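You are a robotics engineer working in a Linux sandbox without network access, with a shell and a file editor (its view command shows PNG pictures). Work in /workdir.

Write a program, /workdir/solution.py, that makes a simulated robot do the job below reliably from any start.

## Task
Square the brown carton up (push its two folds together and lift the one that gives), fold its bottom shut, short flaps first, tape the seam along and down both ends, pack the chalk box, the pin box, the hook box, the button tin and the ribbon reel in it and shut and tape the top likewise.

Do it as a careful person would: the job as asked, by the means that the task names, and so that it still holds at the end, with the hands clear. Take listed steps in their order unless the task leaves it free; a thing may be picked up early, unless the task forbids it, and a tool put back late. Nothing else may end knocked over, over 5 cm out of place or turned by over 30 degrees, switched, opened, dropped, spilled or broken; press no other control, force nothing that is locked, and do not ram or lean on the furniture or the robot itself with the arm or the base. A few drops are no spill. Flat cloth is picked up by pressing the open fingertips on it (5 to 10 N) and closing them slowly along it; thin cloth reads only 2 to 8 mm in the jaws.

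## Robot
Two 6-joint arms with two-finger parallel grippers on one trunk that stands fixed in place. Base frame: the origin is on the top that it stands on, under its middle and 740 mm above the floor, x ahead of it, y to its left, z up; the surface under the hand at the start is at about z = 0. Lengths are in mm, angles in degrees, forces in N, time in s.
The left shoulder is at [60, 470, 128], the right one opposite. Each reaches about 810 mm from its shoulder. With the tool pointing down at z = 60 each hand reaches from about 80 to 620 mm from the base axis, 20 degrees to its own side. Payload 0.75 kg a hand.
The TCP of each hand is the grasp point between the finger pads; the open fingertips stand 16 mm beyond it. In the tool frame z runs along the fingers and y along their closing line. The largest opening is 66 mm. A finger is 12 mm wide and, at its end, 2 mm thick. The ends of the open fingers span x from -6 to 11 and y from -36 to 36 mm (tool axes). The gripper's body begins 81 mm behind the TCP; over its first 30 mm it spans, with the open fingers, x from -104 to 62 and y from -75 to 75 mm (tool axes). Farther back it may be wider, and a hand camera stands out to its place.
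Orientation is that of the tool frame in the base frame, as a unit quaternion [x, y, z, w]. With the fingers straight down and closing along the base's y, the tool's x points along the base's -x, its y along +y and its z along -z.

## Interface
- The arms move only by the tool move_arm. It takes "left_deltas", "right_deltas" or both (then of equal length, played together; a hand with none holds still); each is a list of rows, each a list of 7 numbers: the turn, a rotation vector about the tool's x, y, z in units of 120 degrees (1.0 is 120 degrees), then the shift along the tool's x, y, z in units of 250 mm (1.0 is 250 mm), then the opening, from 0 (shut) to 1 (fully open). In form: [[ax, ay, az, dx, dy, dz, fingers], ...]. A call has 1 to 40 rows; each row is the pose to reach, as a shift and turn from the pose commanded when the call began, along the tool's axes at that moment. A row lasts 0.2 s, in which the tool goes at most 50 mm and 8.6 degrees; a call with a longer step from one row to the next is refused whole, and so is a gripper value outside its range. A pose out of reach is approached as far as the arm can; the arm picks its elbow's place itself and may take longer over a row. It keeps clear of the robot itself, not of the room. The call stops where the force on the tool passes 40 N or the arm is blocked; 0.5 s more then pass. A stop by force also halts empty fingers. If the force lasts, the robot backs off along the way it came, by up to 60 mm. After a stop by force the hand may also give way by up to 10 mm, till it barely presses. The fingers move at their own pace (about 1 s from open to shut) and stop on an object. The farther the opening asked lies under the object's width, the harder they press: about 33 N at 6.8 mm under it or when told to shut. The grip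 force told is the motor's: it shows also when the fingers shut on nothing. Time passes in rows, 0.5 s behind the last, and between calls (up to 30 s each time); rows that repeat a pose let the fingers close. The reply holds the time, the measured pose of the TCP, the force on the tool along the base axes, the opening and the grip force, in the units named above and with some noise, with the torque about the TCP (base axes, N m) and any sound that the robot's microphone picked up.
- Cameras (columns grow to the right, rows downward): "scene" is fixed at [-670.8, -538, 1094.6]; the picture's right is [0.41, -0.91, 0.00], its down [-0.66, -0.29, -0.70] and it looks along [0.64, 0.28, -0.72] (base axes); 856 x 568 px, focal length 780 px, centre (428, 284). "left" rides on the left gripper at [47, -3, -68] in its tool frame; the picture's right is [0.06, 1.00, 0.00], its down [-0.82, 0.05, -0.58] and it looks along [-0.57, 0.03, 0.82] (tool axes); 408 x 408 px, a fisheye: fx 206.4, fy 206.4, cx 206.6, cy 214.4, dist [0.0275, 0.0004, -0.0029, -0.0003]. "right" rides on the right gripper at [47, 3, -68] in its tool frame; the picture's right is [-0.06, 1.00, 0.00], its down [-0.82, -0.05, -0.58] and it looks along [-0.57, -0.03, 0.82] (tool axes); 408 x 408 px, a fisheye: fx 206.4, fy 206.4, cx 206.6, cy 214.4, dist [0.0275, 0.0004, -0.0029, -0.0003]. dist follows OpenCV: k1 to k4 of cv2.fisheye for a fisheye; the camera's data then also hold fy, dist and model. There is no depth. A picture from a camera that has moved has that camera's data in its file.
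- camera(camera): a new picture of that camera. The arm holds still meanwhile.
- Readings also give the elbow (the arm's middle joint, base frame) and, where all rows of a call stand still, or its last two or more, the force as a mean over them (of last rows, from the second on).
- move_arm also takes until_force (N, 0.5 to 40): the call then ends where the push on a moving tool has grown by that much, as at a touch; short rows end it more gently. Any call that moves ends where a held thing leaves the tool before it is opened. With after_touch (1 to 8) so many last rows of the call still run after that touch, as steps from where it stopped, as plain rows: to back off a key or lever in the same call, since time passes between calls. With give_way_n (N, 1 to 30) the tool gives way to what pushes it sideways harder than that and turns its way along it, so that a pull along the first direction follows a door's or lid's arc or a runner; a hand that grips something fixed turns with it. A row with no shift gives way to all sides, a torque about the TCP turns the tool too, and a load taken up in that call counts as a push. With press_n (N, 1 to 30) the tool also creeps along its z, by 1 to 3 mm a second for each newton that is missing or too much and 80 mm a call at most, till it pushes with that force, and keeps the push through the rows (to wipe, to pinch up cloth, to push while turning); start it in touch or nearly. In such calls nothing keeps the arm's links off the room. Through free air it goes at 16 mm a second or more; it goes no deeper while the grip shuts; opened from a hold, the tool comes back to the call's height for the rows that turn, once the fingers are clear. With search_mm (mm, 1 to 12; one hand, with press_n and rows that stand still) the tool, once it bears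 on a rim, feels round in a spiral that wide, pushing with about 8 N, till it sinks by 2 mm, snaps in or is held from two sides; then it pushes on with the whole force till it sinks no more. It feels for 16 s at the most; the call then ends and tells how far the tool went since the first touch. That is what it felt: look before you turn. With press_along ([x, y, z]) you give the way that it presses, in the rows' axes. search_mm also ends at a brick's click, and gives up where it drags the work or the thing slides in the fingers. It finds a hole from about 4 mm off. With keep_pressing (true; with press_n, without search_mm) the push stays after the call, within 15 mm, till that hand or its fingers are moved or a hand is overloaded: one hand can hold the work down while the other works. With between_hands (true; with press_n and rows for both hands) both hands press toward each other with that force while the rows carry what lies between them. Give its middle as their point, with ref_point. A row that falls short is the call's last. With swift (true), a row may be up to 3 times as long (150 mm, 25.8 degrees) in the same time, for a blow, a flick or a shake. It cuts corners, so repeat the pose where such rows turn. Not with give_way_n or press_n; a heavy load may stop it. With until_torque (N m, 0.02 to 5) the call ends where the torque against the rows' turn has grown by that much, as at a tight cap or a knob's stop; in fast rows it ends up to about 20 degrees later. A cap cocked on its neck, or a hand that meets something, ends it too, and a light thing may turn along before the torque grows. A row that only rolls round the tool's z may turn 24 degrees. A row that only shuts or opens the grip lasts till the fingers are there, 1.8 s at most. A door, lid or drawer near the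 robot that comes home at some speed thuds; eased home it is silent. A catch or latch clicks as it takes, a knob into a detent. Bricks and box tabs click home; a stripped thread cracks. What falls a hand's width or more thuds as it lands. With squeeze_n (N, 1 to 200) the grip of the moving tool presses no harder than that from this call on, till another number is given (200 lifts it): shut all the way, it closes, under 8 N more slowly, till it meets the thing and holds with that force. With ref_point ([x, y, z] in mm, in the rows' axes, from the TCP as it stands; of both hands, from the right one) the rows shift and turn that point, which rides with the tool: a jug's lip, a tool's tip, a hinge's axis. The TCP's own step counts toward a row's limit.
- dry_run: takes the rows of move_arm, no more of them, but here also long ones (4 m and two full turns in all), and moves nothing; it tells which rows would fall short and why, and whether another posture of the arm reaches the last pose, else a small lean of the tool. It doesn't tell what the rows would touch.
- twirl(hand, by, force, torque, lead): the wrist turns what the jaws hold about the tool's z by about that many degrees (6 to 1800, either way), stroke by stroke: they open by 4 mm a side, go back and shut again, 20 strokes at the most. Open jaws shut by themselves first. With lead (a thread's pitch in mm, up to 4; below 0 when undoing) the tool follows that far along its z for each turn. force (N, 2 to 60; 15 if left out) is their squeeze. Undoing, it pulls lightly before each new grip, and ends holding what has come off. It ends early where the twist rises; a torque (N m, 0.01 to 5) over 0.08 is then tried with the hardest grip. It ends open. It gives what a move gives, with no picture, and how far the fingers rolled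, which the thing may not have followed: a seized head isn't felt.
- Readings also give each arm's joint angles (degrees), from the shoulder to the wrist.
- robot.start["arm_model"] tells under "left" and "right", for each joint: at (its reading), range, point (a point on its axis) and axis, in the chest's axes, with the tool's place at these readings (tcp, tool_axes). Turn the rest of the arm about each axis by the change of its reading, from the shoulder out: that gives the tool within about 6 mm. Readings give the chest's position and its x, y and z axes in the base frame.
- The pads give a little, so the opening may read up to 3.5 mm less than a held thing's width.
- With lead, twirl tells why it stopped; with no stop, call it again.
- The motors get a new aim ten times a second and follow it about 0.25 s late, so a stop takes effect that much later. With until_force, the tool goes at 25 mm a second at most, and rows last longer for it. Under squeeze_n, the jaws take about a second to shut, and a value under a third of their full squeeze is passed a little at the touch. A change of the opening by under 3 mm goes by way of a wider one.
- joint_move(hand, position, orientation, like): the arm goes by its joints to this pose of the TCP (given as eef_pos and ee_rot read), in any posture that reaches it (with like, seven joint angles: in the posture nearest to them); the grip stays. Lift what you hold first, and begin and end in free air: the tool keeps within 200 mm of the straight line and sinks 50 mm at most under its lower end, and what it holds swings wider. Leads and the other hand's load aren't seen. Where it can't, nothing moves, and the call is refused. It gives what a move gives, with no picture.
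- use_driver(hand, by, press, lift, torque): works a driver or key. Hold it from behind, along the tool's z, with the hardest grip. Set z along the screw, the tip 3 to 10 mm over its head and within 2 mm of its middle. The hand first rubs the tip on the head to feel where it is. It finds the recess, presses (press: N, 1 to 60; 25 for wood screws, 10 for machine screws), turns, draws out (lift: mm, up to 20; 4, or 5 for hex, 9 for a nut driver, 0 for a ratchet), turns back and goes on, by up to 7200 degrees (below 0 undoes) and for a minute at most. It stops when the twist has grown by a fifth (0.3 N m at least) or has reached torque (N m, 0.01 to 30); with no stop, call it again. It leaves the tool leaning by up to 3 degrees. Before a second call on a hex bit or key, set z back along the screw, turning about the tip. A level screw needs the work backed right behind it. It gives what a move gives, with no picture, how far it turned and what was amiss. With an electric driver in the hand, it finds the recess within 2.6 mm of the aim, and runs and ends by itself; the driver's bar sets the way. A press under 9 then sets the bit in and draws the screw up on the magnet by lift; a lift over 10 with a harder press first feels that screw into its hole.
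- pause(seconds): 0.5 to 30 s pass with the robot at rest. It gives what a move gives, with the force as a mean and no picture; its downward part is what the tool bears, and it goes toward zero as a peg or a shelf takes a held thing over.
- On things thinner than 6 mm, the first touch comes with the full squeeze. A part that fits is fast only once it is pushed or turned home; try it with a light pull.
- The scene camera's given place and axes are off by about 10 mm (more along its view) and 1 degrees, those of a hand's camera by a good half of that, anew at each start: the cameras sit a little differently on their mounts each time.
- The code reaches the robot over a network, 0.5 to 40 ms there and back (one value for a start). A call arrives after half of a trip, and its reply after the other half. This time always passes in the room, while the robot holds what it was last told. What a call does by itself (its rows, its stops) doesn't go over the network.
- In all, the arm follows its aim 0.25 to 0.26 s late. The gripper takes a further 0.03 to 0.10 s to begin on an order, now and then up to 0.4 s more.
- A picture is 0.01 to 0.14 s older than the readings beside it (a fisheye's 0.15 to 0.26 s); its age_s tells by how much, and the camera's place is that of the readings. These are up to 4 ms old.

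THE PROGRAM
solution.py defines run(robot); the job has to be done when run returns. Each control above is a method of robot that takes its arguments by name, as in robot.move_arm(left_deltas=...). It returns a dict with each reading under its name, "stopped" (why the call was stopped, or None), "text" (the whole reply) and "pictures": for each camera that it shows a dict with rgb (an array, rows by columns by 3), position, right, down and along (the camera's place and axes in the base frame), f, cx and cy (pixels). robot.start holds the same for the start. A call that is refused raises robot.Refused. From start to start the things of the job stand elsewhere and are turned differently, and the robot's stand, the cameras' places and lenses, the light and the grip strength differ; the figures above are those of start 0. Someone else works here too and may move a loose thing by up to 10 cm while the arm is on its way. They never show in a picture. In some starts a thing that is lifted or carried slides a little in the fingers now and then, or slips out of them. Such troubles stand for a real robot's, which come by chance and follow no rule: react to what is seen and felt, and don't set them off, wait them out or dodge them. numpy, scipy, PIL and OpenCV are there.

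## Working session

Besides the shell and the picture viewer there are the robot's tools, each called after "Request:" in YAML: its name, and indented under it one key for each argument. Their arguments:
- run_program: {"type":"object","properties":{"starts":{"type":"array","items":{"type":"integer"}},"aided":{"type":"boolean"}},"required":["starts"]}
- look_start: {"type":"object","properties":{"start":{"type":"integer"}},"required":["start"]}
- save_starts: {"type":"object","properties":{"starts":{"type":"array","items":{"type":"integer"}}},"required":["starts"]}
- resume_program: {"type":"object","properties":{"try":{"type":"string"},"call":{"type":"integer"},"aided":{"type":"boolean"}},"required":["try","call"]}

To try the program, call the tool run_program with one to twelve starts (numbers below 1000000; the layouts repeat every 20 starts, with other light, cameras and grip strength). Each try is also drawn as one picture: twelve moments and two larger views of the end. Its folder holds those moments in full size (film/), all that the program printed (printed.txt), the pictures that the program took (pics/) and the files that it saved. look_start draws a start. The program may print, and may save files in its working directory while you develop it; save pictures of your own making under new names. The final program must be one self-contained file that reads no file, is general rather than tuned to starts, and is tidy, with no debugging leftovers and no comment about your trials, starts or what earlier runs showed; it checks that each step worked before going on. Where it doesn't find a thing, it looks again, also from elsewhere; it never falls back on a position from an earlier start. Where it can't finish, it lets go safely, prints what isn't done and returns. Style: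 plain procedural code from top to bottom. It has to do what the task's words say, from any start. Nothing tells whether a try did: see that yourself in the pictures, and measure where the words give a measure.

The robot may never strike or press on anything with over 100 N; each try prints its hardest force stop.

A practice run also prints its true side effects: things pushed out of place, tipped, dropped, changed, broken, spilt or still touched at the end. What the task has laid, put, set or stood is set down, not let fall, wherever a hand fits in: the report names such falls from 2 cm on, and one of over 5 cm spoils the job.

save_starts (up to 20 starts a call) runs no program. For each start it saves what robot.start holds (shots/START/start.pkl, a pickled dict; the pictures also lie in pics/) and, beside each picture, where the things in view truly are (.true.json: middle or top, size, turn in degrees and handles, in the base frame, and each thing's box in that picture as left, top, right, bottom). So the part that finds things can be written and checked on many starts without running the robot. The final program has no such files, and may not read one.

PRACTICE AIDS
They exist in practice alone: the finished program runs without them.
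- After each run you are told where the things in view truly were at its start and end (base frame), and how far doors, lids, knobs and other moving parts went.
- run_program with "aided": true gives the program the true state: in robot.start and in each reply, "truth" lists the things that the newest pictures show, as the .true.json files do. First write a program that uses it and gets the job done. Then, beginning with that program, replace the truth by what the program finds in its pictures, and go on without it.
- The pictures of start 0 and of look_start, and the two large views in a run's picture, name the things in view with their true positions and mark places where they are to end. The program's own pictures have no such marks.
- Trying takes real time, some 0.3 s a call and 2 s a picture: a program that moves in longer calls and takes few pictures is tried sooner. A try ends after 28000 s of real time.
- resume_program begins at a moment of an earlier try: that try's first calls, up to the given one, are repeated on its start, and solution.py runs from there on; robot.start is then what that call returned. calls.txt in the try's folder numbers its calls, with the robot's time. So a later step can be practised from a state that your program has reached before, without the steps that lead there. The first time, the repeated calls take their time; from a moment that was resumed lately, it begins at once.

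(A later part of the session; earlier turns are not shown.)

```bash
cd /workdir; cat src/p3.py
```

```text
# ---------------------------------------------------------------- sliding things about

WORK = placed(200, -20, 15)  # where both hands reach the carton and the tape gun passes the camera pole
STATIONS = [(x, y) for x in range(130, 251, 15) for y in range(180, 331, 15)]  # for the board, left of the carton


def drag(ways, force):
    """Presses the fingertips of one or both hands on a thing and slides it along their ways. It takes two hands to turn it."""
    swing(**{hand: shifted(way[0], Z * 70) for hand, way in ways.items()})
    move(**{hand: shifted(way[0], Z * 20) for hand, way in ways.items()})
    settle(*ways)
    for hand in ways:
        touch(hand, -Z, 45)
    give = {hand: Z * (rig.aim[hand].p[2] - way[0].p[2]) for hand, way in ways.items()}
    push = dict.fromkeys(ways, 0.)
    paths = {hand: ways[hand][:1] * 3 + path + path[-1:] * 2 for hand, path in in_steps(ways, 30, 6).items()}
    for step in range(1, min(map(len, paths.values())) * (max(offset[2] for offset in give.values()) < 14)):
        for hand, path in paths.items():
            push[hand] += np.clip(force - force_on(hand)[2], -10, 10) * 0.8
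            give[hand] += 0.7 * level(path[step - 1].p - pose_of(hand).p) * (step > 2)
        if not move(**{hand: shifted(path[step], give[hand] - Z * push[hand] * softness(hand, path[step].p))
                       for hand, path in paths.items()}, mm=11, deg=3, may_stop=True):
            break
    move(**{hand: [Pose(pose_of(hand).p + Z * rise, rig.aim[hand].R) for rise in (5, 70)] for hand in ways})


def fingers_on(hand, pose, spot, side):
    """Fingertips on a spot of a thing with the camera towards one of its sides; they slant where that helps the arm."""
    point, side = local(pose, *spot), pose.R @ side
    inward = level(SHOULDER[hand] - point)
    slant = np.interp(np.linalg.norm(inward), [170, 300, 500, 600], [22, 0, 0, -18]) * (side @ unit(inward))
    return tips_at(point, slanted(side, slant, side))


def slide(hand, spot, side, way, opening, force):
    """Drags a thing by one spot through a list of its poses."""
    rig.opening[hand] = opening
    drag({hand: [fingers_on(hand, pose, spot, side) for pose in way]}, force)


def towards_shoulder(hand, pose, spot):
    return pose.R.T @ unit(level(SHOULDER[hand] - local(pose, *spot)))


def gap_to(name, item, points):
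    """Level distance of points from an item's outline."""
    size = ITEMS[name]
    offset = ((points - item.p) @ item.R)[..., :2]
    if size.round:
        return np.linalg.norm(offset, axis=-1) - size.width / 2
    beyond = np.abs(offset) - [size.length / 2, size.width / 2]
    return np.linalg.norm(np.maximum(beyond, 0), axis=-1) + np.minimum(beyond.max(axis=-1), 0)


def flap_room(pose, box):
    """How far the hand's body is from the open carton."""
    return (np.abs((pose.p + HAND_CORNERS @ pose.R.T - box.p) @ box.R) - [HALF_LENGTH, 140, 168]).max(axis=1).min()


def free_spot(board, items, way, box):
    """A place on the board with room for two fingertips, from which a pull does not turn it; and the camera's side."""
    travel = board.R.T @ (way[-1].p - board.p)

    def worth(spot):
        tips = spot + np.outer([-32, 32], X)
        room = [(BOARD[:2] - np.abs(tips[:, :2])).min() + 10, 24]
        room += [gap_to(name, item, board.p + tips @ board.R.T).min() for name, item in items.items()]
        return min(room) - 0.001 * abs(np.cross(spot, travel)[2]) - 0.01 * np.linalg.norm(spot[:2])

    def arm_room(spot, side):
        poses = [fingers_on(LEFT, pose, spot, side) for pose in way]
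        room = [min(2 * joint_room(LEFT, shifted(pose, Z * 70)) - 6, base_room(LEFT, pose)) for pose in poses]
        return min(0, *room, *[0.5 * flap_room(pose, box) - 5 for pose in poses if box]) + 0.5 * board.R[:, 1] @ (Y - X) * side[1]

    spots = sorted((np.array([x, y, BOARD[2]]) for x in range(-100, 101, 10) for y in range(-70, 71, 5)), key=worth)
    return max(((spot, side) for spot in spots[-150:] for side in (Y, -Y)), key=lambda choice: worth(choice[0]) + arm_room(*choice))


def carried(items, board, place):
    """Where the items come to lie when the board is moved."""
    R = place.R @ board.R.T
    return {name: Pose(place.p + R @ (item.p - board.p), R @ item.R) if item.p[2] > 0 else item for name, item in items.items()}


def outline(pose, first, last, half_width):
    corners = [local(pose, x, y * half_width) for x, y in ((first, -1), (last, -1), (last, 1), (first, 1), (first, -1))]
    return np.vstack([np.linspace(*side, 12) for side in zip(corners, corners[1:])])


def board_room(board, items, taken):
    """The board's least clearance from the points taken, the pole, the left arm's base and the back of the table."""
    beyond = np.abs((np.vstack([taken, [[48, 0, 0], [34, 34, 0], [0, 48, 0]]]) - board.p) @ board.R)[:, :2] - BOARD[:2]
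    edge = outline(board, -BOARD[0], BOARD[0], BOARD[1])
    room = [beyond.max(axis=1).min(), (np.interp(edge[:, 1], [190, 260], [375, 320]) - edge[:, 0]).min()]
    return min(room + [gap_to(name, item, SHOULDER[LEFT]) - 95 for name, item in items.items()])


def slide_board(board, items, worth, enough, stations, box=None):
    """Slides the board to where it is worth most, till it is worth enough; returns it and the items as they then lie."""
    for attempt in range(5):
        places = [placed(x, y, yaw_of(board)) for x, y in stations]
        if worth(board, items) > enough:
            return board, items
        goal = max(places, key=lambda place: worth(place, carried(items, board, place)) - 0.02 * apart(place, board)[0])
        if worth(board, items) > worth(goal, carried(items, board, goal)) - 4 - 3 * attempt:
            return board, items
        way = [board, goal]
        if apart(board, goal)[0] > 150:
            low = min(way, key=lambda pose: pose.p[1])
            way.insert(1, placed(min(low.p[0], 215), max(low.p[1], 110), yaw_of(board)))
        slide(LEFT, *free_spot(board, items, way, box), way, 62, 16)
        board, items = see_goods(goal, items)
    raise Trouble('the board does not slide to its place')


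def clear_board(board, items):
    """Makes room for squaring the carton up."""
    taken = np.vstack([outline(SQUARING, -140, 260, 122), outline(WORK, -HALF_LENGTH, HALF_LENGTH, HALF_WIDTH + 30)])
    under_hand = outline(SQUARING, -285, -235, 42)

    def worth(place, goods):
        return min(25, board_room(place, goods, taken), *[gap_to(name, item, under_hand).min() for name, item in goods.items()])

    return slide_board(board, items, worth, 8, STATIONS)[0]


def return_board(home, board):
    slide_board(*see_goods(board, []), lambda place, items: -apart(place, home)[0], -15, [home.p[:2]])


# ---------------------------------------------------------------- squaring up

SQUARING = placed(183, -45, -121)  # the wall that lies on the table, with the flat carton between pole and leaflet


def turning_grip(way):
    """The right hand's way on the flat carton: as far from the left fold as the arm's base, the pole and the leaflet allow."""
    def poses(x, y):
        return [tips_at(local(pose, x, y, 13), SQUARING.R @ slanted(X, 3, X)) for pose in way]

    def worth(spot):
        room = [min(base_room(RIGHT, pose) - 15, pose.p[0] - 70, 215 - pose.p[0]) for pose in poses(*spot)]
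        return spot[0] + 10 * min(0, *room)

    return poses(*max(((x, y) for x in range(60, 221, 20) for y in range(-80, 81, 20) if x > 130 or abs(y) > 50), key=worth))


def bring_sleeve(sleeve):
    """Slides the flat carton, whose x runs from its left fold to its right one, to where it is squared up."""
    for attempt in range(5):
        distance, angle = apart(sleeve, SQUARING)
        if distance < 9 + 2 * attempt and angle < 4 + attempt:
            return sleeve
        if sleeve.p[1] < -230:
            way = [sleeve, placed(70 + 0.4 * sleeve.p[0], -205, yaw_of(sleeve))]
            spot = [-35, 0, 12]
            slide(RIGHT, spot, towards_shoulder(RIGHT, sleeve, spot), way, FULL_OPENING, 10)
        else:
            way = [sleeve, SQUARING]
            if sleeve.p[1] < -140:
                way.insert(1, placed(148, -130, (yaw_of(sleeve) + 3 * yaw_of(SQUARING)) / 4))
            rig.opening.update(left=0, right=0)
            drag({LEFT: [tips_at(local(pose, -90, 5, 9), SQUARING.R @ slanted(X, 33, -X)) for pose in way],
                  RIGHT: turning_grip(way)}, 10)
            nudge(LEFT, Z * 80 + Y * 130)
        sleeve, _ = see_sleeve(way[-1], [2])
    raise Trouble('the flat carton does not slide to its place')


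def squeeze_folds(u, start, force):
    """The right hand pushes the carton against the left one, keeping its height and line, till it bears with a force."""
    backstop = pose_of(LEFT).p
    for _ in range(24):
        off = start.p - pose_of(RIGHT).p
        push = force_on(RIGHT) @ u
        if push > force or off @ u > 65:
            return push > force
        given, backstop = level(backstop - pose_of(LEFT).p), pose_of(LEFT).p
        move(left=shifted(rig.aim[LEFT], given * 2 + u * 1.5 * (push > 5)),
             right=shifted(rig.aim[RIGHT], -u * (3 if push > 5 else 6) + (off - u * (off @ u)) * 0.8), mm=5)
    return False


def lift_fold(force):
    """Lifts the right fold round the left one, keeping up the squeeze, till it gives; else lays it down again."""
    span, way_back = np.linalg.norm(tips_of(RIGHT) - tips_of(LEFT)), []
    for _ in range(16):
        line = tips_of(RIGHT) - tips_of(LEFT)
        if np.linalg.norm(line) < span - 7:
            return True
        along = unit(line)
        way_back.insert(0, Pose(pose_of(RIGHT).p - along * 6, rig.aim[RIGHT].R))
        nudge(RIGHT, unit(Z - along * along[2]) * 12 - along * np.clip(force - force_on(RIGHT) @ along, -4, 4) * 0.7, mm=7)
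    move(right=way_back, mm=15)
    return False


def open_sleeve(sleeve, angle, height):
    """Pushes the two folds together and lifts the right one till the walls stand about square. Returns the right hinge.

    A flat carton gives most readily where the right fingertip meets it at the height of the crease."""
    u, v = sleeve.R[:, 0], sleeve.R[:, 1]
    flat = angle < 8
    left = tips_at(local(sleeve, -126, -12), slanted(u, 42, -v))
    right = tips_at(local(sleeve, 132 + 151 * cos(angle), -12, 0 if flat else 151 * sin(angle) - 3), slanted(-u, 4, u))
    rig.opening.update(left=0, right=0)
    swing(left=shifted(left, Z * 100), right=shifted(right, Z * 100))
    move(left=shifted(left, Z * 25), right=shifted(right, Z * 25))
    settle(LEFT, RIGHT)
    touch(LEFT, -Z, 45)
    left = Pose(left.p + Z * (pose_of(LEFT).p[2] - 4 - left.p[2]), left.R)
    if flat:
        touch(RIGHT, -Z, 45)
        right = Pose(right.p + Z * (pose_of(RIGHT).p[2] + height - right.p[2]), right.R)
    move(left=left, right=right, hold=1)
    settle(RIGHT)
    squeezed = squeeze_folds(u, right, 23 if flat else 5)
    fold = Pose(pose_of(RIGHT).p - level(pose_of(LEFT).p), right.R)
    if not squeezed or flat and not lift_fold(26):
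        move(**{hand: [Pose(pose_of(hand).p + u * away + Z * rise, rig.aim[hand].R) for rise in (3, 100)]
                for hand, away in ((LEFT, -6), (RIGHT, 6))}, mm=20)
        return None
    backstop, reached = level(pose_of(LEFT).p), np.degrees(np.arcsin(min(1, tips_of(RIGHT)[2] / 150)))
    left = Pose(backstop + Z * left.p[2] + u * 6, left.R)
    for now in [step for step in (20, 30, 45, 60, 75) if step > reached + 5] + [84]:
        arc = 150 * (u * (cos(now) - cos(angle)) + Z * (sin(now) - sin(angle)))
        move(left=left, right=shifted(fold, backstop + arc - u * 6), mm=8, hold=1)
    return level(pose_of(LEFT).p) + u * 238


def overbend(hinge, u):
    """Leans the walls over as far as they go, so that they spring back to square. Returns where the right hinge ends."""
    R = slanted(u, 26, u)

    def at(angle, sink):
        return tips_at(hinge + 153 * (u * cos(angle) + Z * sin(angle)) + u * 6 - Z * (6 + sink), R)

    move(right=[at(90, 0), at(97, 8)], deg=4, mm=8, hold=1)
    out = shifted(rig.aim[LEFT], Z * 40 - u * 30)
    move(left=[out, shifted(out, Z * 130 - u * 80)], mm=20)
    move(right=[at(105, 10), at(115, 10)], mm=8)
    for _ in range(3):
        if tips_of(RIGHT)[2] > 119:
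            move(right=[at(angle, 10) for angle in (125, 135, 150) if at(angle, 10).p[2] < rig.aim[RIGHT].p[2]], mm=5, until_force=15)
    hinge = level(pose_of(RIGHT).p + R[:, 2] * 16) + u * 102
    wait(25)
    move(right=[at(angle, min(8, (angle - 110) / 2)) for angle in (130, 120, 110, 100, 88, 76)], mm=10)
    nudge(RIGHT, Z * 80 + u * 20)
    return hinge


def square_up():
    """Returns the pose of the wall that the opened carton lies on."""
    sleeve, angle = see_sleeve(placed(150, -270, -100), [2], sure=False)
    for height in (7.5, 5, 9, 7, 3):
        if angle < 8:
            sleeve = bring_sleeve(sleeve)
        u = sleeve.R[:, 0]
        hinge = open_sleeve(sleeve, angle, height)
        if hinge is not None:
            sleeve = Pose(overbend(hinge, u) - u * 112, sleeve.R)
        sleeve, angle = see_sleeve(sleeve, [2, 25, 55] if hinge is None else [90, 55, 25, 2])
        if abs(angle - 92) < 12:
            return sleeve
    raise Trouble('the carton does not stay square')


def push_past_pole(sleeve):
    """Pushes the opened carton along till the right hand can get at its bottom flaps."""
    u = sleeve.R[:, 0]
    travel = (sleeve.p[1] + 160) / -u[1]
    start = tips_at(local(sleeve, -134, 0, 35), slanted(u, 43, -u))
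    rig.opening[LEFT] = FULL_OPENING
    swing(left=shifted(start, Z * 60 - u * 20))
    move(left=start)
    settle(LEFT)
    nudge(LEFT, u * (travel + 18), mm=12, hold=1)
    nudge(LEFT, Z * 110 + Y * 230 + X * 60)
    return see_sleeve(shifted(sleeve, u * travel), [85])


def stand_on_top(sleeve, angle):
    """Takes the lying carton by its upper bottom flap and stands it at the work place, bottom up."""
    centre = local(sleeve, 151 * cos(angle), 0, 151 * sin(angle) - 73)
    hold = np.array([20., -100., 77.])
    grip = pointing([-sin(35) * cos(12), cos(35) * cos(12), -sin(12)], X)
    grasp = Pose(centre + sleeve.R @ hold, sleeve.R @ grip)
    before = shifted(grasp, grasp.R[:, 2] * -70)
    rig.opening[RIGHT] = FULL_OPENING
    swing(right=shifted(before, Z * 50 - Y * 40))
    move(right=before)
    settle(RIGHT)
    move(right=grasp, hold=1)
    set_jaws(RIGHT, 0, squeeze_n=200)
    swivel = wrapped(yaw_of(WORK) + 180 - yaw_of(sleeve))
    path = []
    for tipped, moved, turned in ((20, 0, 0), (45, 0.1, 0), (70, 0.4, 0), (90, 0.8, 0.2), (90, 1, 0.6), (90, 1, 1)):
        R = turn(Z, swivel * turned) @ sleeve.R @ turn(X, -tipped)
        point = sleeve.p + (WORK.p - sleeve.p) * moved + Z * (120 * sin(tipped) + 79 * cos(tipped) + 20)
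        path.append(Pose(point + R @ hold, R @ turn(X, min(12, tipped / 5)) @ grip))
    move(right=path, mm=20, deg=6)
    settle(RIGHT)
    nudge(RIGHT, -Z * 20, mm=6, hold=1)
    set_jaws(RIGHT, 40)
    nudge(RIGHT, Z * 70)


# ---------------------------------------------------------------- flaps
< truncated lines 309-371 >
...1, box, flaps, 75))
    move(**both(box, flaps, 48))
    settle(LEFT, RIGHT)
    move(**both(box, flaps), mm=15)
    move(**both(box, (-20, -20)), mm=8, hold=1)
    settle(LEFT, RIGHT)
    rig.opening.update(left=0, right=0)
    play({hand: [rig.aim[hand]] for hand in SHOULDER}, hold=5, squeeze_n=200)
    follow(**{hand: way * 3 for hand, way in both(WORK, (-20, -20)).items()}, deg=3)
    let_go_of_flap(RIGHT)
    nudge(LEFT, -Z * 6)


def let_go_of_flap(hand):
    set_jaws(hand, 40)
    nudge(hand, rig.aim[hand].R[:, 2] * -70)


# a fingertip on its way round a long flap: distance from the seam, height over the crease, slant of the hand
LONG_FLAP_ARC = [(168, -5, 15), (148, 2, 18), (135, 22, 22), (112, 42, 27), (88, 54, 30), (64, 54, 33), (44, 42, 35),
                 (35, 24, 35), (33, 10, 35), (33, -2, 35)]


def fold_long_flaps(middle):
    """One after the other. The right hand stays astride the edge, a finger on its flap and one backing the wall."""
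    def at(side, across, height, slant):
        a, out = WORK.R[:, 0], WORK.R[:, 1] * side
        tip = local(WORK, 0, across * side, middle + LONG_CREASE + height)
        if side > 0:
            return tips_at(tip, slanted(-out, slant, out))
        R = turn(Z, -15) @ slanted(-out, slant + 10, -a)
        return tips_at(tip - R[:, 1] * 34, R)

    for hand, side in ((RIGHT, -1), (LEFT, 1)):
        if hand == LEFT:
            let_go_of_flap(LEFT)
        rig.opening[hand] = FULL_OPENING
        swing(**{hand: at(side, 175, 110, 15)})
        move(**{hand: at(side, *LONG_FLAP_ARC[0])})
        settle(hand)
        move(**{hand: [at(side, *step) for step in LONG_FLAP_ARC]}, mm=8, deg=3, hold=1)
        press_down(hand, 14 if hand == RIGHT else 6)
    wait(5)
    move(left=[at(1, *step) for step in LONG_FLAP_ARC[-2:-6:-1] + [(88, 80, 34)]], mm=15)


def hold_long_flaps(box, middle):
    """The left hand takes over both flaps, one finger on each, at the near end."""
    a, b = box.R[:, 0], box.R[:, 1]
    back, across = b * sin(25) - a * cos(25), a * sin(25) + b * cos(25)

    def at(angle, rise=0):
        tip = (local(box, -61, 75, middle + LONG_CREASE + rise) - across * 26
               + 52 * (Z * cos(angle) - b * sin(angle)) + 8 * (b * cos(angle) + Z * sin(angle)))
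        return tips_at(tip, slanted(-back, 30, back))

    rig.opening[LEFT] = 50
    swing(left=at(10, 45))
    move(left=at(25, 20))
    settle(LEFT)
    move(left=[at(45), at(70), at(90), at(90, -20)], mm=8, hold=1)
    away = shifted(rig.aim[RIGHT], Z * 50 - b * 50)
    move(right=[away, shifted(away, Z * 60 - b * 80)])


# ---------------------------------------------------------------- the tape gun

def in_reach(hand, poses):
    return 'fall short' not in rig.robot.dry_run(**{hand + '_deltas': rows_for(hand, poses)})['text']


def take_gun():
    """Returns its pose in the tool's frame. A gun too near the arm's base is first slid outwards."""
    gun = see_gun(placed(50, -680, 0), sure=False)
    for _ in range(3):
        grasp = gun_grasp(gun)
        swing(right=shifted(grasp, Z * 130))
        if in_reach(RIGHT, [shifted(grasp, Y * 8)]):
            break
        goal = shifted(gun, -Y * 20)
        spot = HUB + Z * 54
        slide(RIGHT, spot, towards_shoulder(RIGHT, gun, spot), [gun, goal], 50, 14)
        gun = see_gun(goal)
    rig.opening[RIGHT] = 58
    move(right=shifted(grasp, Z * 40))
    settle(RIGHT)
    move(right=grasp, hold=1)
    settle(RIGHT)
    take_hold(RIGHT, 'tape gun', 23, 200)
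    nudge(RIGHT, Z * 150, mm=15)
    held = see_grip()
    nudge(RIGHT, Z * 120)
    return held


# the roller's aim: along the seam, over the lid, and how far the gun leans towards its way. The aim lies
# inside the carton; the arm's give turns that into the pressure that makes the tape stick.
START = -45
NEAR_HALF = [(-40, -15, 20), (-80, -15, 36), (-100, -12, 50), (-112, -6, 57), (-128, 0, 58), (-144, 2, 58), (-140, -20, 58)]


def tape_seam(box, middle, held):
    """Up the far end, along the seam and down the near end. Tells whether the tape was heard to come off on each."""
    a, b = box.R[:, 0], box.R[:, 1]
    lid, trim = shifted(box, Z * (middle + LID)), np.zeros(3)

    def at(along, height, lean):
        aim = Pose(local(lid, along, 0, height) + lid.R @ trim, turn(b, -lean) @ np.column_stack([-Z, a, -b]))
        return chained(aim, inverse(Pose(local(held, *ROLLER), held.R)))

    def roller():
        return (local(chained(pose_of(RIGHT), held), *ROLLER) - lid.p) @ lid.R

    def roll(*steps):
        trim[1] = np.clip(trim[1] - 0.5 * roller()[1], -15, 15)
        move(right=[at(*step) for step in steps], mm=6, deg=2.5, hold=1)

    def roll_to(height, way, step):
        """Shifts the aim up or down till the roller, which lags, has truly got to a height."""
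        for _ in range(8):
            missing = (height - roller()[2]) * way
            if missing < 2:
                return
            trim[2] += way * min(missing + 2, 15)
            roll(step)
        raise Trouble('the roller does not follow the carton')

    def rips():
        count = rig.heard.count('rip')
        rig.heard.clear()
        return count

    entry = shifted(at(60, 150, 30), -Y * 230)
    swing(right=entry)
    press_down(LEFT, 16)
    move(right=[at(150, 40, 28), at(156, -5, 22), at(148, START + 8, 16)], hold=2)
    held = see_grip(held)
    trim[2] = np.clip(START - roller()[2], -8, 20)
    rips()
    roll((134, START + 8, 12))
    roll((105, START + 8, 6))
    roll((86, START + 8, 5))
    roll_to(-8, 1, (88, START + 8, 5))
    far_end = rips()
    roll_to(10, 1, (102, START + 8, 5))
    roll((96, START + 6, 7))
    trim[2] = 0
    roll((90, -2, 10))
    roll((45, -10, 10), (10, -12, 10))
    back = b * cos(30) + a * sin(30)
    side_hold = tips_at(local(lid, -20, 58, 3), slanted(-back, 48, back))
    lifted = Pose(pose_of(LEFT).p + Z * 35, rig.aim[LEFT].R)
    rig.opening[LEFT] = 30
    move(left=[lifted, shifted(lifted, b * 90), shifted(side_hold, Z * 40), shifted(side_hold, Z * 15)])
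    settle(LEFT)
    move(left=shifted(side_hold, -Z * 22), mm=8, hold=1)
    held = see_grip(held)
    roll(*NEAR_HALF[:2])
    roll(*NEAR_HALF[2:])
    seam = rips()
    held = see_grip(held)
    trim[2] = np.clip(-22 - roller()[2], -15, 15) * 0.8
    roll((-124, -18, 58), (-110, -11, 58), (-98, -4, 58), (-88, 0, 58))
    roll_to(-48, -1, (-88, 0, 58))
    for lean in range(54, 28, -4):
        roll((-88, 3, lean))
        if 'snap' in rig.heard:
            break
    near_end = rips()
    nudge(RIGHT, -a * 55 - b * 15, mm=10)
    nudge(RIGHT, Z * 90 - b * 70, mm=15)
    lifted = shifted(rig.aim[LEFT], Z * 50)
    move(left=[lifted, shifted(lifted, Z * 50 + X * 80 + Y * 40)])
    swing(right=entry)
    print('rips', START, far_end, seam, near_end)
    return far_end > 0 and seam > 4 and near_end > 0


def shut_and_tape(middle, spread):
    box, _ = see_carton(WORK, middle, (spread, spread, 0, 0))
    fold_short_flaps(box, middle, 12)
    box, flaps = see_carton(box, middle, (spread, spread, 92, 92))
    bring_to_work(box, middle, flaps)
    fold_long_flaps(middle)
    box, _ = see_carton(WORK, middle, (50, 88, 92, 92), [LEFT])
    hold_long_flaps(box, middle)
    box, _ = see_carton(box, middle, (88, 88, 92, 92), [RIGHT])
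    tape_seam(box, middle, take_gun())
    put_back(RIGHT)
    box, _ = see_carton(WORK, middle, (88, 88, 92, 92))
    end_views(box, middle)
    return box


# ---------------------------------------------------------------- turning over and carrying

def turn_over(box):
    """Pinches the long walls between one left and two right fingertips and rolls the carton about that line."""
    def both(angle, height, share, gap):
        place = between(box, shifted(WORK, -12 * X), share)
        a, b = place.R[:, 0], place.R[:, 1]
        centre = local(place, 0, -22 * sin(angle), height)
        pivot = pointing(-b - Z * tan(35) - a * tan(25), -Z) @ turn(Z, 240)
        up, pitch = turn(b, -angle) @ (Z * cos(15) - a * sin(15)), 32 * cos(angle)
        roller = pointing(b * cos(pitch) - up * sin(pitch), up)
        return tips_at(centre + b * (82 + gap), pivot), tips_at(centre - b * (82 + gap), roller)

    def go(*stages, **options):
        left, right = zip(*[both(*stage) for stage in stages])
        move(left=list(left), right=list(right), **options)

    rig.opening.update(left=0, right=FULL_OPENING)
    swing(*[shifted(pose, Z * 60) for pose in both(0, 130, 0, 22)])
    go((0, 100, 0, 25), (0, 100, 0, 15))
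    settle(LEFT, RIGHT)
    go((0, 100, 0, -8), mm=5, hold=1)
    go(*[(angle, height, share, -8) for angle, height, share in (
        (0, 135, 0), (15, 165, 0.2), (45, 180, 0.4), (90, 190, 0.6), (135, 190, 0.8), (165, 135, 1), (180, 98, 1))], mm=15, deg=6)
    go((180, 68, 1, -8), mm=6, hold=1)
    go((180, 72, 1, 20), mm=8)
    go((180, 190, 1, 30))


def clear_carton(box):
    """Slides the packed carton between both hands to the right, off the board's place."""
    def both(place, gap, height=55):
        b = place.R[:, 1]
        return (tips_at(local(place, 0, HALF_WIDTH + 5 + gap, height), slanted(-b, np.interp(place.p[1], [-140, -35], [62, 25]), b)),
                tips_at(local(place, 0, -HALF_WIDTH - 7 - gap, height), slanted(b, 15, -b)))

    def go(*stages, **options):
        left, right = zip(*[both(*stage) for stage in stages])
        move(left=list(left), right=list(right), **options)

    way = [placed(180, -25, 15), placed(177, -35, -15), placed(155, -140, -15), placed(165, -255, -5)]
    rig.opening.update(left=FULL_OPENING, right=FULL_OPENING)
    swing(*both(box, 15, 130))
    go((box, 15))
    settle(LEFT, RIGHT)
    go((box, -4), mm=5)
    go(*[(place, -4) for place in way], mm=12, deg=3, hold=1)
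    go((way[-1], 6, 60), (way[-1], 6, 160), mm=15)
    return way[-1]


# ---------------------------------------------------------------- packing

OUT_OF_THE_WAY = Pose(np.array([230., -400., 280.]), DOWN)  # for the right hand


def grasp_room(name, grasp, items, box):
    """The least clearance of a grasp: from the arm's limits and base, the other items and the carton's flaps."""
    half = ITEMS[name].width / 2 + 18
    fingers = grasp.p + np.array([[x, y, 0] for x in (-10, 10) for y in (-half, half)]) @ grasp.R.T
    room = [2 * joint_room(LEFT, shifted(grasp, Z * rise)) for rise in (0, 45)]
    room += [base_room(LEFT, grasp) + 12, flap_room(grasp, box) + 4]
    room += [gap_to(other, item, fingers).min() + 8 for other, item in items.items() if other != name]
    return min(room)


def item_grasp(item, bracket_side, lean):
    out = turn(Z, bracket_side)[:, 0]
    return Pose(item.p + Z * 24 - out * 8 * sin(lean), slanted(out, lean, -out))


def best_grasp(name, items, box):
    """Returns the clearance, the compass direction of the hand's bracket and the lean."""
    item = items[name]
    sides = range(0, 360, 20) if ITEMS[name].round else (yaw_of(item), yaw_of(item) + 180)
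    return max((min(grasp_room(name, item_grasp(item, side, lean), items, box), 22 - abs(lean - 22) / 10), side, lean)
               for side in sides for lean in (16, 22, 28))


def pick(name, item, side, lean):
    size = ITEMS[name]
    rig.opening[LEFT] = min(FULL_OPENING, size.width + 18)
    grasp = item_grasp(item, side, lean)
    swing(left=Pose(np.array([245., 185., 200.]), grasp.R))
    move(left=shifted(grasp, Z * 45), hold=1)
    settle(LEFT)
    seen = fit_item([look(LEFT)], name, item, 20).pose
    if not size.round:
        side += wrapped(yaw_of(seen) - yaw_of(item), 180)
    grasp = item_grasp(seen, side, lean)
    move(left=shifted(grasp, Z * 30), hold=1)
    settle(LEFT)
    touch(LEFT, -Z, 50)
    rig.aim[LEFT] = Pose(pose_of(LEFT).p, grasp.R)
    nudge(LEFT, Z * 3)
    height = pose_of(LEFT).p[2] - item.p[2]
    take_hold(LEFT, name, size.width, 20)
    nudge(LEFT, Z * 45, mm=15)
    move(left=Pose(np.array([245., 185., 205.]), grasp.R))
    return height


def place(name, box, floor, hang, lean):
    """Boxes are stacked right of the middle and round things left of it, clear of where the short flaps swing."""
    size = ITEMS[name]
    across = 33 if size.round else -31
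    side = yaw_of(box) + (90 - 25 if size.round else -90)
    out = turn(Z, side)[:, 0]
    goal = Pose(local(box, 0, across, floor + hang) - out * 8 * sin(lean), slanted(out, lean, -out))
    above = Pose(local(box, 0, across * 0.6, 205), slanted(out, 5, -out))
    swing(left=above)
    move(left=Pose(local(box, 0, across * 0.7, 130), slanted(out, 10, -out)), hold=1)
    settle(LEFT)
    move(left=shifted(goal, Z * 22), mm=12, hold=1)
    settle(LEFT)
    touch(LEFT, -Z, 22 + floor + 10)
    rig.aim[LEFT] = Pose(pose_of(LEFT).p, goal.R)
    nudge(LEFT, Z)
    set_jaws(LEFT, min(FULL_OPENING, size.width + 14))
    del rig.taken[LEFT]
    move(left=[shifted(rig.aim[LEFT], Z * 50 - out * 8), above], mm=20)


def pack_item(name, others, bench):
    """The bench remembers the board, the carton, how high each stack in it is, and what has been picked up."""
    size, box = ITEMS[name], bench.box
    taken = outline(box, -HALF_LENGTH, HALF_LENGTH, HALF_WIDTH + 10)

    def worth(place, items):
        room = min(25, board_room(place, items, taken))
        return room if room < 3 else min(room + 10, best_grasp(name, items, box)[0])

    if name in bench.picked and lies_in(box, name):
        return
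    bench.board, items = slide_board(*see_goods(bench.board, [name] + others), worth, 8, STATIONS, box)
    items[name] = see_item(name, items[name], bench.board)
    _, side, lean = best_grasp(name, items, box)
    hang = pick(name, items[name], side, lean)
    bench.picked.add(name)
    bench.box, _ = see_carton(box, UPRIGHT, (-50, -50, -5, -5), [RIGHT])
    swing(right=OUT_OF_THE_WAY)
    place(name, bench.box, bench.floors[size.round], hang, lean)
    if not lies_in(bench.box, name):
        raise Trouble(f'the {name} is not in the carton')
    bench.floors[size.round] += size.height


def pack(box, board):
    bench = SimpleNamespace(box=box, board=board, floors={True: 6., False: 6.}, picked=set())
    swing(right=OUT_OF_THE_WAY)
    for count, name in enumerate(ITEMS):
        retried(pack_item, name, list(ITEMS)[count + 1:], bench)
    return bench.board


# ---------------------------------------------------------------- the job

def run(robot):
    connect(robot)
    calibrate()
    home, items = see_goods(placed(240, 100, 0), ITEMS, sure=False)
    board = clear_board(home, items)
    stand_on_top(*push_past_pole(retried(square_up)))
    spread_long_flaps(see_carton(WORK, BOTTOM_UP, (0, 0, 0, 0))[0], BOTTOM_UP, 85)
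    box = shut_and_tape(BOTTOM_UP, -30)
    turn_over(box)
    box, _ = see_carton(WORK, UPRIGHT, (-8, -8, -8, -8))
    spread_long_flaps(box, UPRIGHT, 110)
    box, _ = see_carton(box, UPRIGHT, (-45, -45, -8, -8))
    board = pack(box, board)
    box = shut_and_tape(UPRIGHT, -45)
    clear_carton(box)
    return_board(home, board)
```

```bash
cd /workdir; sed -n 305,375p src/p3.py; cat dev/w.py; cat dev/mk.sh; cat dev/t.py; cat dev/gun.py; cat dev/l.sh
```

```text
    nudge(RIGHT, Z * 70)


# ---------------------------------------------------------------- flaps

def on_both_sides(at, steps):
    """Poses for both hands; side is 1 for the left hand and -1 for the right one."""
    return {hand: [at(side, *np.atleast_1d(step)) for step in steps] for hand, side in ((LEFT, 1), (RIGHT, -1))}


def swing_both(at, step):
    swing(**{hand: way[0] for hand, way in on_both_sides(at, [step]).items()})


def spread_long_flaps(box, middle, last):
    """Bends them outwards, which makes room for the hands. Each open hand straddles a flap."""
    def at(side, angle, rise=0):
        out = box.R[:, 1] * side
        tip = (local(box, 0, 73 * side, middle + LONG_CREASE + rise)
               + 45 * (Z * cos(angle) + out * sin(angle)) + 3 * (Z * sin(angle) - out * cos(angle)))
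        return tips_at(tip + 33 * (out * cos(10) - Z * sin(10)), slanted(-out, 10, box.R[:, 0]))

    rig.opening.update(left=FULL_OPENING, right=FULL_OPENING)
    swing_both(at, (-25, 70))
    move(**on_both_sides(at, [(-25, 50)]))
    settle(LEFT, RIGHT)
    move(**on_both_sides(at, [(-25, 5)]), mm=15)
    settle(LEFT, RIGHT)
    move(**on_both_sides(at, np.linspace(-10, last, 8)), mm=7, hold=1)
    wait(2)
    move(**on_both_sides(at, [last - 25, last - 50, (last - 65, 20), (last - 65, 80)]), mm=15)


# fingertips on their way round a short flap: inwards from the crease, height over it, slant of the hand. At first the
# finger's back overhangs the flap's edge like a wedge, which presses the carton on the table.
SHORT_FLAP_ARC = [(-45, 54, -20), (-22, 50, -20), (0, 40, -20), (16, 30, -12), (32, 17, 2), (42, 2, 16), (43, -14, 16),
                  (34, -30, 10), (22, -40, 4)]


def fold_short_flaps(box, middle, seconds):
    """Both at once, and far down into the carton, so that they spring back level."""
    def at(side, inwards, height, slant):
        out, own = box.R[:, 0] * side, box.R[:, 1] * side
        return tips_at(local(box, (110 - inwards) * side, 0, middle + SHORT_CREASE + height),
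                       pointing(-Z - out * tan(slant) - own * tan(19), own))

    rig.opening.update(left=0, right=0)
    swing_both(at, (-40, 115, -20))
    move(**on_both_sides(at, SHORT_FLAP_ARC[:1]))
    settle(LEFT, RIGHT)
    follow(**on_both_sides(at, SHORT_FLAP_ARC[1:]))
    wait(seconds)
    move(**on_both_sides(at, [(34, -25, 10), (44, 0, 14), (44, 40, 14), (30, 115, 0)]), mm=12)


def bring_to_work(box, middle, flaps):
    """Both hands pinch the spread long flaps and slide the carton to the work place. The left hand keeps its hold."""
    def at(side, place, angles, back=0):
        out, angle = place.R[:, 1] * side, -angles[0 if side > 0 else 1]
        R = slanted(-out, 20, place.R[:, 0])
        return Pose(local(place, 0, 77 * side, middle + LONG_CREASE) + (Z * cos(angle) + out * sin(angle)) * 54 - R[:, 2] * back, R)

    def both(*where):
        return {LEFT: [at(1, *where)], RIGHT: [at(-1, *where)]}

    rig.opening.update(left=56, right=56)
    swing(at(1, box, flaps, 75), at(-1, box, flaps, 75))
    move(**both(box, flaps, 48))
    settle(LEFT, RIGHT)
    move(**both(box, flaps), mm=15)
    move(**both(box, (-20, -20)), mm=8, hold=1)

# ================================================================ DEV WRAPPER
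import pickle, traceback
DEV = SimpleNamespace(label=[], calls=[], pics=[], truth={}, seen={}, n=0, log=open('log.txt', 'w'), scene=1, fits=[], fix=2)
_STD=('time_s','left_eef','left_ee_','left_con','left_ft','left_wid','left_grip','left_joint','left_elb','right_eef','right_ee_','right_con','right_ft','right_wid','right_grip','right_joint','right_elb','chest','left_mean','right_mean','stops so far','stopped in','left joints','right joints')
MP={'brown carton':('centre',(0,0,-77)),'brown carton back wall':('centre',(0,0,77)),'brown carton left wall':('centre',(-112,0,0)),'brown carton right wall':('centre',(112,0,0))}
for _e,_s in (('top',1),('bottom',-1)):
    for _n,_p in (('front',(0,45.5,-77)),('back',(0,45.5,77)),('left',(-112,41.5,0)),('right',(112,41.5,0))): MP[f'brown carton {_n} {_e} flap']=('pivot',(_p[0],_p[1]*_s,_p[2]))
def _I(v): return ','.join(str(int(round(x))) for x in v)
def cpose(T):
    A=[];B=[]
    for n,(k,p) in MP.items():
        if n in T and k in T[n]: A.append(p); B.append(T[n][k])
    A=np.array(A,float);B=np.array(B,float); R=Rotation.align_vectors(B-B.mean(0),A-A.mean(0))[0].as_matrix()
    return B.mean(0)-R@A.mean(0),R
def cstate(T):
    s=' '.join(f"{n[13]}{n.split()[-2][0].upper() if 'flap' in n else 'W'}={t['now']:.0f}" for n,t in sorted(T.items()) if 'now' in t and n[13:] not in('back wall','right wall') and abs(t['now'])>3 or n=='brown carton left wall')
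    w=T.get('brown carton left wall',{}).get('now',0)
    try:
        if abs(w-90)<12:
            c,R=cpose(T); s=f"c {_I(c)} yaw {wrapped(heading(R[:,0]),180):.0f} v {_I(R[:,1]*100)} "+s
        elif 'brown carton inside' in T:
            t=T['brown carton inside']; s=f"in {_I(t['top'])} yaw {t['yaw']} "+s
    except Exception: pass
    return s
def say(*a):
    s=' '.join(str(x) for x in a); print(s); DEV.log.write('>> '+s+'\n')
class Spy:
    def __init__(s, robot): s.r=robot; s.start=robot.start; s.Refused=robot.Refused
    def __getattr__(s, name):
        fn=getattr(s.r,name)
        def w(**k):
            r=fn(**k); DEV.n+=1; T={t['name']:t for t in r.get('truth',[])}; lab='/'.join(DEV.label)
            if name=='dry_run': DEV.log.write(f"{DEV.n} {lab} dry {r['text'][:200]}\n"); return r
            DEV.truth=T
            if name=='camera':
                DEV.seen.update(T); DEV.pics.append(dict(n=DEV.n,label=lab,cam=k['camera'],pic=r['pictures'][k['camera']],truth=T,read={a:b for a,b in rig.reading.items() if a not in('pictures','truth','text')}))
                DEV.log.write(f"{DEV.n} {lab} cam {k['camera']} {cstate(T)}\n")
                return r
            e=' // '.join(l for l in r['text'].split('\n') if not l.startswith(_STD))
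            hs=''
            for h in (LEFT,RIGHT):
                if h+'_deltas' in k or name=='pause':
                    p=bent(h,Pose(np.array(r[h+'_eef_pos']),Rotation.from_quat(r[h+'_ee_rot']).as_matrix()),rig.error[h][:6]).p; hs+=f" {h[0]} {_I(p)} e {_I(p-rig.aim[h].p)} F {_I(r[h+'_contact_force'])} w{r[h+'_width']:.0f} |"
            if 'slide_board' in lab and 'trimmings board' in T: hs+=f" B {_I(T['trimmings board']['centre'][:2])} {T['trimmings board']['yaw']:.0f}"
            DEV.log.write(f"{DEV.n} {DEV.label[-1] if DEV.label else ''} t{r['time_s']:.0f}{hs} {cstate(T)} {'STOP '+r['stopped'][:60] if r['stopped'] else ''} {e[:160]}\n"); DEV.log.flush()
            if (r['stopped'] and 'until_force' not in k) or 'reach' in e or 'leant' in e or 'thud' in e: print(f'  !{DEV.n}',lab,r['stopped'],e[:150])
            DEV.calls.append(dict(n=DEV.n,label=lab,aim={h:tuple(v) for h,v in rig.aim.items()},opening=dict(rig.opening),taken={h:tuple(v) for h,v in rig.taken.items()},read={a:b for a,b in r.items() if a!='pictures'}))
            return r
        return w
def scene(tag=''):
    """a scene picture, which also makes the truth list full"""
    if DEV.scene: DEV.label.append('scene'+tag); rig.robot.camera(camera='scene'); DEV.label.pop()
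def tsleeve(T):
    N=lambda n:T.get('brown carton '+n)
    w=N('left wall')['now'] if N('left wall') else 180-N('back wall')['now'] if N('back wall') else N('right wall')['now']
    if N('inside'): t=N('inside'); P=placed(*t['top'][:2],t['yaw']); return shifted(P,P.R[:,1]*40),w
    t=N('back wall'); P=placed(*t['centre'][:2],heading(t['axis'])+90)
    if P.R[1,0]>0: P=placed(*P.p[:2],yaw_of(P)+180)
    return shifted(P,-P.R[:,0]*150*cos(w)),w
def tcarton(T):
    c,R=cpose(T); P=alike(placed(c[0],c[1],heading(R[:,0])),WORK); end='bottom' if c[2]>90 else 'top'
    ang={}
    for n in('front','back','left','right'):
        t=T.get(f'brown carton {n} {end} flap'); loc=P.R.T@R@np.array(MP[f'brown carton {n} top flap'][1])*[1,1,0]
        key=('left' if loc[1]>0 else 'right') if n in('front','back') else ('far' if loc[0]>0 else 'near')
        ang[key]=t['now'] if t else np.nan
    return P,np.array([ang[k] for k in('left','right','far','near')])
def tthing(T,name):
    if name=='board': t=T['trimmings board']; return placed(*t['centre'][:2],t['yaw'])
    if name=='tape gun': t=T['red tape gun']; return placed(*t['handles'][0][:2],t['yaw'])
    t=T[name]; return shifted(placed(*t['centre'][:2],t['yaw']),Z*round(t['foot_top_z'][0]/12)*12)
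def gun_now(T,b):
    t=T['red tape gun']; H=np.array(t['handles'][0]); e=unit(np.array(t['centre'])-H); y=unit(np.cross(-b,e)); k=np.arctan2(17,94)
    Xg=e*np.cos(k)-y*np.sin(k); Yg=e*np.sin(k)+y*np.cos(k); return H+236*Xg-34*Yg,Xg
#ENDHELP
def seen_now(n):
    T=dict(DEV.truth)
    for e in DEV.pics[-n:]: T.update(e['truth'])
    return T
def note(*a): DEV.log.write('>> '+' '.join(str(x) for x in a)+'\n')
def _err(P,Q,rnd=False): return np.r_[(P.p-Q.p)[:2],0 if rnd else wrapped(yaw_of(P)-yaw_of(Q),180)]
_see=see
def see(name,take,fit,near,sure=True):
    n0=len(DEV.pics); DEV.fits.append(dict(name=name,n0=n0,near=tuple(near),sure=sure,label='/'.join(DEV.label)))
    try: f,views=_see(name,take,fit,near,sure)
    except Trouble:
        if not DEV.fix or not rig.robot.start.get('truth'): raise
        say('  NOT SEEN',name); f,views=Fit(Pose(near.p+X*999,near.R),np.zeros(5),0),take(near,0)
    DEV.fits[-1].update(n1=len(DEV.pics),nv=len(views),fit=(tuple(f.pose),f.values,f.match))
    try:
        T=seen_now(len(views)); tv=[]
        if name!='carton': P=tthing(T,name)
        elif 'see_sleeve' in DEV.label: P,w=tsleeve(T); tv=[w]
        else: P,ang=tcarton(T); tv=np.r_[T.get('brown carton left wall',{'now':90})['now']-90,ang]
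        e=_err(f.pose,P,name in ITEMS and ITEMS[name].round); bad=np.linalg.norm(e[:2])>(18 if name=='tape gun' else 11) or abs(e[2])>5
        (say if bad else note)(f"  {DEV.n} see {name} err {_I(e)} m{f.match:.2f} pics {len(DEV.pics)-n0} val {_I(f.values)} true {' '.join(f'{x:.0f}' for x in tv)}"+' BAD'*int(bad))
        if bad and DEV.fix: f=Fit(P if name=='tape gun' or 'see_sleeve' in DEV.label else alike(P,near),np.nan_to_num(tv),1)
    except Exception as x: note('  no truth',name,f'm{f.match:.2f}',repr(x))
    return f,views
_fit_item=fit_item
def fit_item(views,name,near,reach):
    f=_fit_item(views,name,near,reach)
    try:
        P=tthing(seen_now(len(views)),name); e=_err(f.pose,P,ITEMS[name].round); bad=(np.linalg.norm(e[:2])>9 or abs(e[2])>6)
        (say if bad and f.match>0.5 else note)(f"  {DEV.n} item {name} err {_I(e)} m{f.match:.2f}"+' BAD'*int(bad))
    except Exception: pass
    return f
_fit_grip=fit_grip
def fit_grip(view,tool):
    f=_fit_grip(view,tool)
    try:
        G=chained(tool,f.pose); t=seen_now(1)['red tape gun']
        note(f'  {DEV.n} grip m{f.match:.2f} val',_I(f.values),'roller',_I(local(f.pose,*ROLLER)),'err',_I(local(G,94,17,29)-t['centre']),'roller err',_I(local(G,*ROLLER)-gun_now(seen_now(1),-G.R[:,2])[0]))
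    except Exception as x: note('no grip truth',repr(x))
    return f
_calibrate=calibrate
def calibrate():
    _calibrate(); note('cal',*[np.round(e,1).tolist() for e in rig.error.values()]); save_rig()
def save_rig(): pickle.dump(({h:tuple(m) for h,m in rig.mount.items()},rig.error),open('rig.pkl','wb'))
def resume(run,n):
    """state of the program after call n of an earlier run"""
    m,rig.error=pickle.load(open(f'/workdir/runs/{run}/rig.pkl','rb')); rig.mount={h:Pose(*v) for h,v in m.items()}; save_rig()
    c=[c for c in pickle.load(open(f'/workdir/runs/{run}/calls.pkl','rb')) if c['n']<=n][-1]
    rig.aim={h:Pose(*v) for h,v in c['aim'].items()}; rig.opening=c['opening']; DEV.n=n; rig.taken={h:Pose(*v) for h,v in c.get('taken',{}).items()}
_lies_in=lies_in
def lies_in(box,name):
    r=_lies_in(box,name); t=seen_now(1).get(name); q=None if t is None else (np.array(t['centre'])-box.p)@box.R
    true=q is not None and abs(q[0])<110 and abs(q[1])<75
    (note if r==true else say)(f'  {DEV.n} lies_in {name} {r} true {true}',None if q is None else _I(q),None if t is None else t.get('yaw'),t and t.get('foot_top_z'))
    return true if DEV.fix and rig.robot.start.get('truth') else r
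def _wrap(name,loud):
    fn=globals()[name]
    def w(*a,**k):
        DEV.label.append(name+(':'+a[0].split()[0] if a and isinstance(a[0],str) and a[0] in ITEMS else '')); n0=DEV.n
        try: r=fn(*a,**k)
        finally: lab=DEV.label.pop()
        if loud>1: scene(lab)
        if loud: note(f"{n0+1}-{DEV.n} {lab} t{rig.reading['time_s']:.0f}",cstate(DEV.truth))
        return r
    globals()[name]=w
for _n in 'calibrate drag slide see_goods see_sleeve see_carton see_gun see_grip see_item squeeze_folds lift_fold bring_sleeve slide_board take_gun put_back pick end_views withdraw lies_in'.split():
    if _n in globals(): _wrap(_n,0)
for _n in 'open_sleeve overbend push_past_pole stand_on_top fold_short_flaps spread_long_flaps bring_to_work fold_long_flaps hold_long_flaps tape_seam turn_over clear_carton place'.split():
    if _n in globals(): _wrap(_n,2)
_run=run
def run(robot):
    global START
    START=(-35,-45,-55)[int(abs(robot.start['right_eef_pos'][0])*10)%3]
    try:
        if 'trial' in globals():
            spy=Spy(robot); spy.start=dict(robot.start); spy.start['pictures']={**{h:dict(right=X,down=Y,along=Z,position=Z) for h in SHOULDER},**robot.start.get('pictures',{})}
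            connect(spy); DEV.truth={t['name']:t for t in robot.start.get('truth',[])}; trial()
        else: _run(Spy(robot))
    except BaseException: say(traceback.format_exc()[-400:])
    finally:
        pickle.dump(DEV.pics,open('pics.pkl','wb')); pickle.dump(DEV.fits,open('fits.pkl','wb')); pickle.dump(DEV.calls,open('calls.pkl','wb')); DEV.log.close()
#!/bin/bash
# usage: dev/mk.sh [trial file]
cd /workdir; cat src/p1.py src/p2.py src/p3.py dev/w.py $1 > solution.py; python3 -m py_compile solution.py && echo built
def trial():
    resume('062_start38',246)
    gun=Pose(*[f['fit'][0] for f in pickle.load(open('/workdir/runs/062_start38/fits.pkl','rb')) if f['name']=='tape gun'][0])
    box=placed(207,-30,15); middle=BOTTOM_UP
    a,b=box.R[:,0],box.R[:,1]
    grip=see_grip()
    def at(along,height,lean,side=-6):
        roller = Pose(local(box, along, side, middle + LID + height), turn(b, -lean) @ np.column_stack([-Z, a, -b]))
        return chained(roller, inverse(Pose(local(grip, *ROLLER), grip.R)))
    def step(*s): move(right=[at(*x) for x in s],mm=6,deg=2.5,hold=1)
    step(*NEAR_HALF); step((-124, -18, 58), (-110, -11, 58), (-98, -4, 58), (-88, 0, 58)); step((-88,-16,58)); step((-88,-28,58))
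    for lean in (54,50,46): step((-88,-25,lean))
    nudge(RIGHT, -a * 55 - b * 15, mm=10)
    nudge(RIGHT, Z * 90 - b * 70, mm=15)
    lifted = shifted(rig.aim[LEFT], Z * 50)
    move(left=[lifted, shifted(lifted, Z * 50 + X * 80 + Y * 40)])
    nudge(RIGHT, X * 100 - Y * 130 + Z * 20); scene()
    put_gun(gun)
    box=see_carton(WORK, middle, (88, 88, 92, 92))[0]
    home=placed(265,57,178); board=placed(133,267,174)
    turn_over(box)
    box, _ = see_carton(WORK, UPRIGHT, (-8, -8, -8, -8))
    spread_long_flaps(box, UPRIGHT, 110)
    box, _ = see_carton(box, UPRIGHT, (-45, -45, -8, -8))
    swing(right=Pose(np.array([230., -400., 280.]), DOWN))
    board = pack(box, board)
    box = shut_and_tape(UPRIGHT, -45)
    clear_carton(box)
    return_board(home, board)
import sys; sys.path.insert(0,'/workdir/dev')
from v import *
run=sys.argv[1]; load(run); C=pickle.load(open(f'/workdir/runs/{run}/calls.pkl','rb'))
for c in C:
    if not int(sys.argv[2])<=c['n']<=int(sys.argv[3]): continue
    T={t['name']:t for t in c['read'].get('truth',[])}
    if 'red tape gun' not in T: continue
    P,_=tcarton(T); m=cpose(T)[0][2]; a,b=P.R[:,0],P.R[:,1]; p,Xg=gun_now(T,b); rig.reading=c['read']
    q=P.R.T@(p-P.p)-Z*(m+LID); ty=pose_of(RIGHT).R[:,1]
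    print(c['n'],'roller',I(q),'lean',I([np.degrees(np.arcsin(Xg@a)),np.degrees(np.arcsin(Xg@b))]),'hand lean',I([np.degrees(np.arcsin(-ty[2]))]),'w',c['read']['right_width'],'F',I(P.R.T@force_on(RIGHT)),[l for l in c['read']['text'].split('\n') if 'heard' in l])
#!/bin/bash
# l.sh run first last [width]
awk -v a=$2 -v b=$3 '($1>=a && $1<=b) || ($1==">>" && p){print} {if($1!=">>")p=($1>=a&&$1<=b)}' runs/$1/log.txt | sed 's/STOP stopped in row.*hand): the force on the tool/STOP/; s/ yaw / y/; s/\.0 / /g' | grep -v ' cam ' | cut -c1-${4:-170}
```

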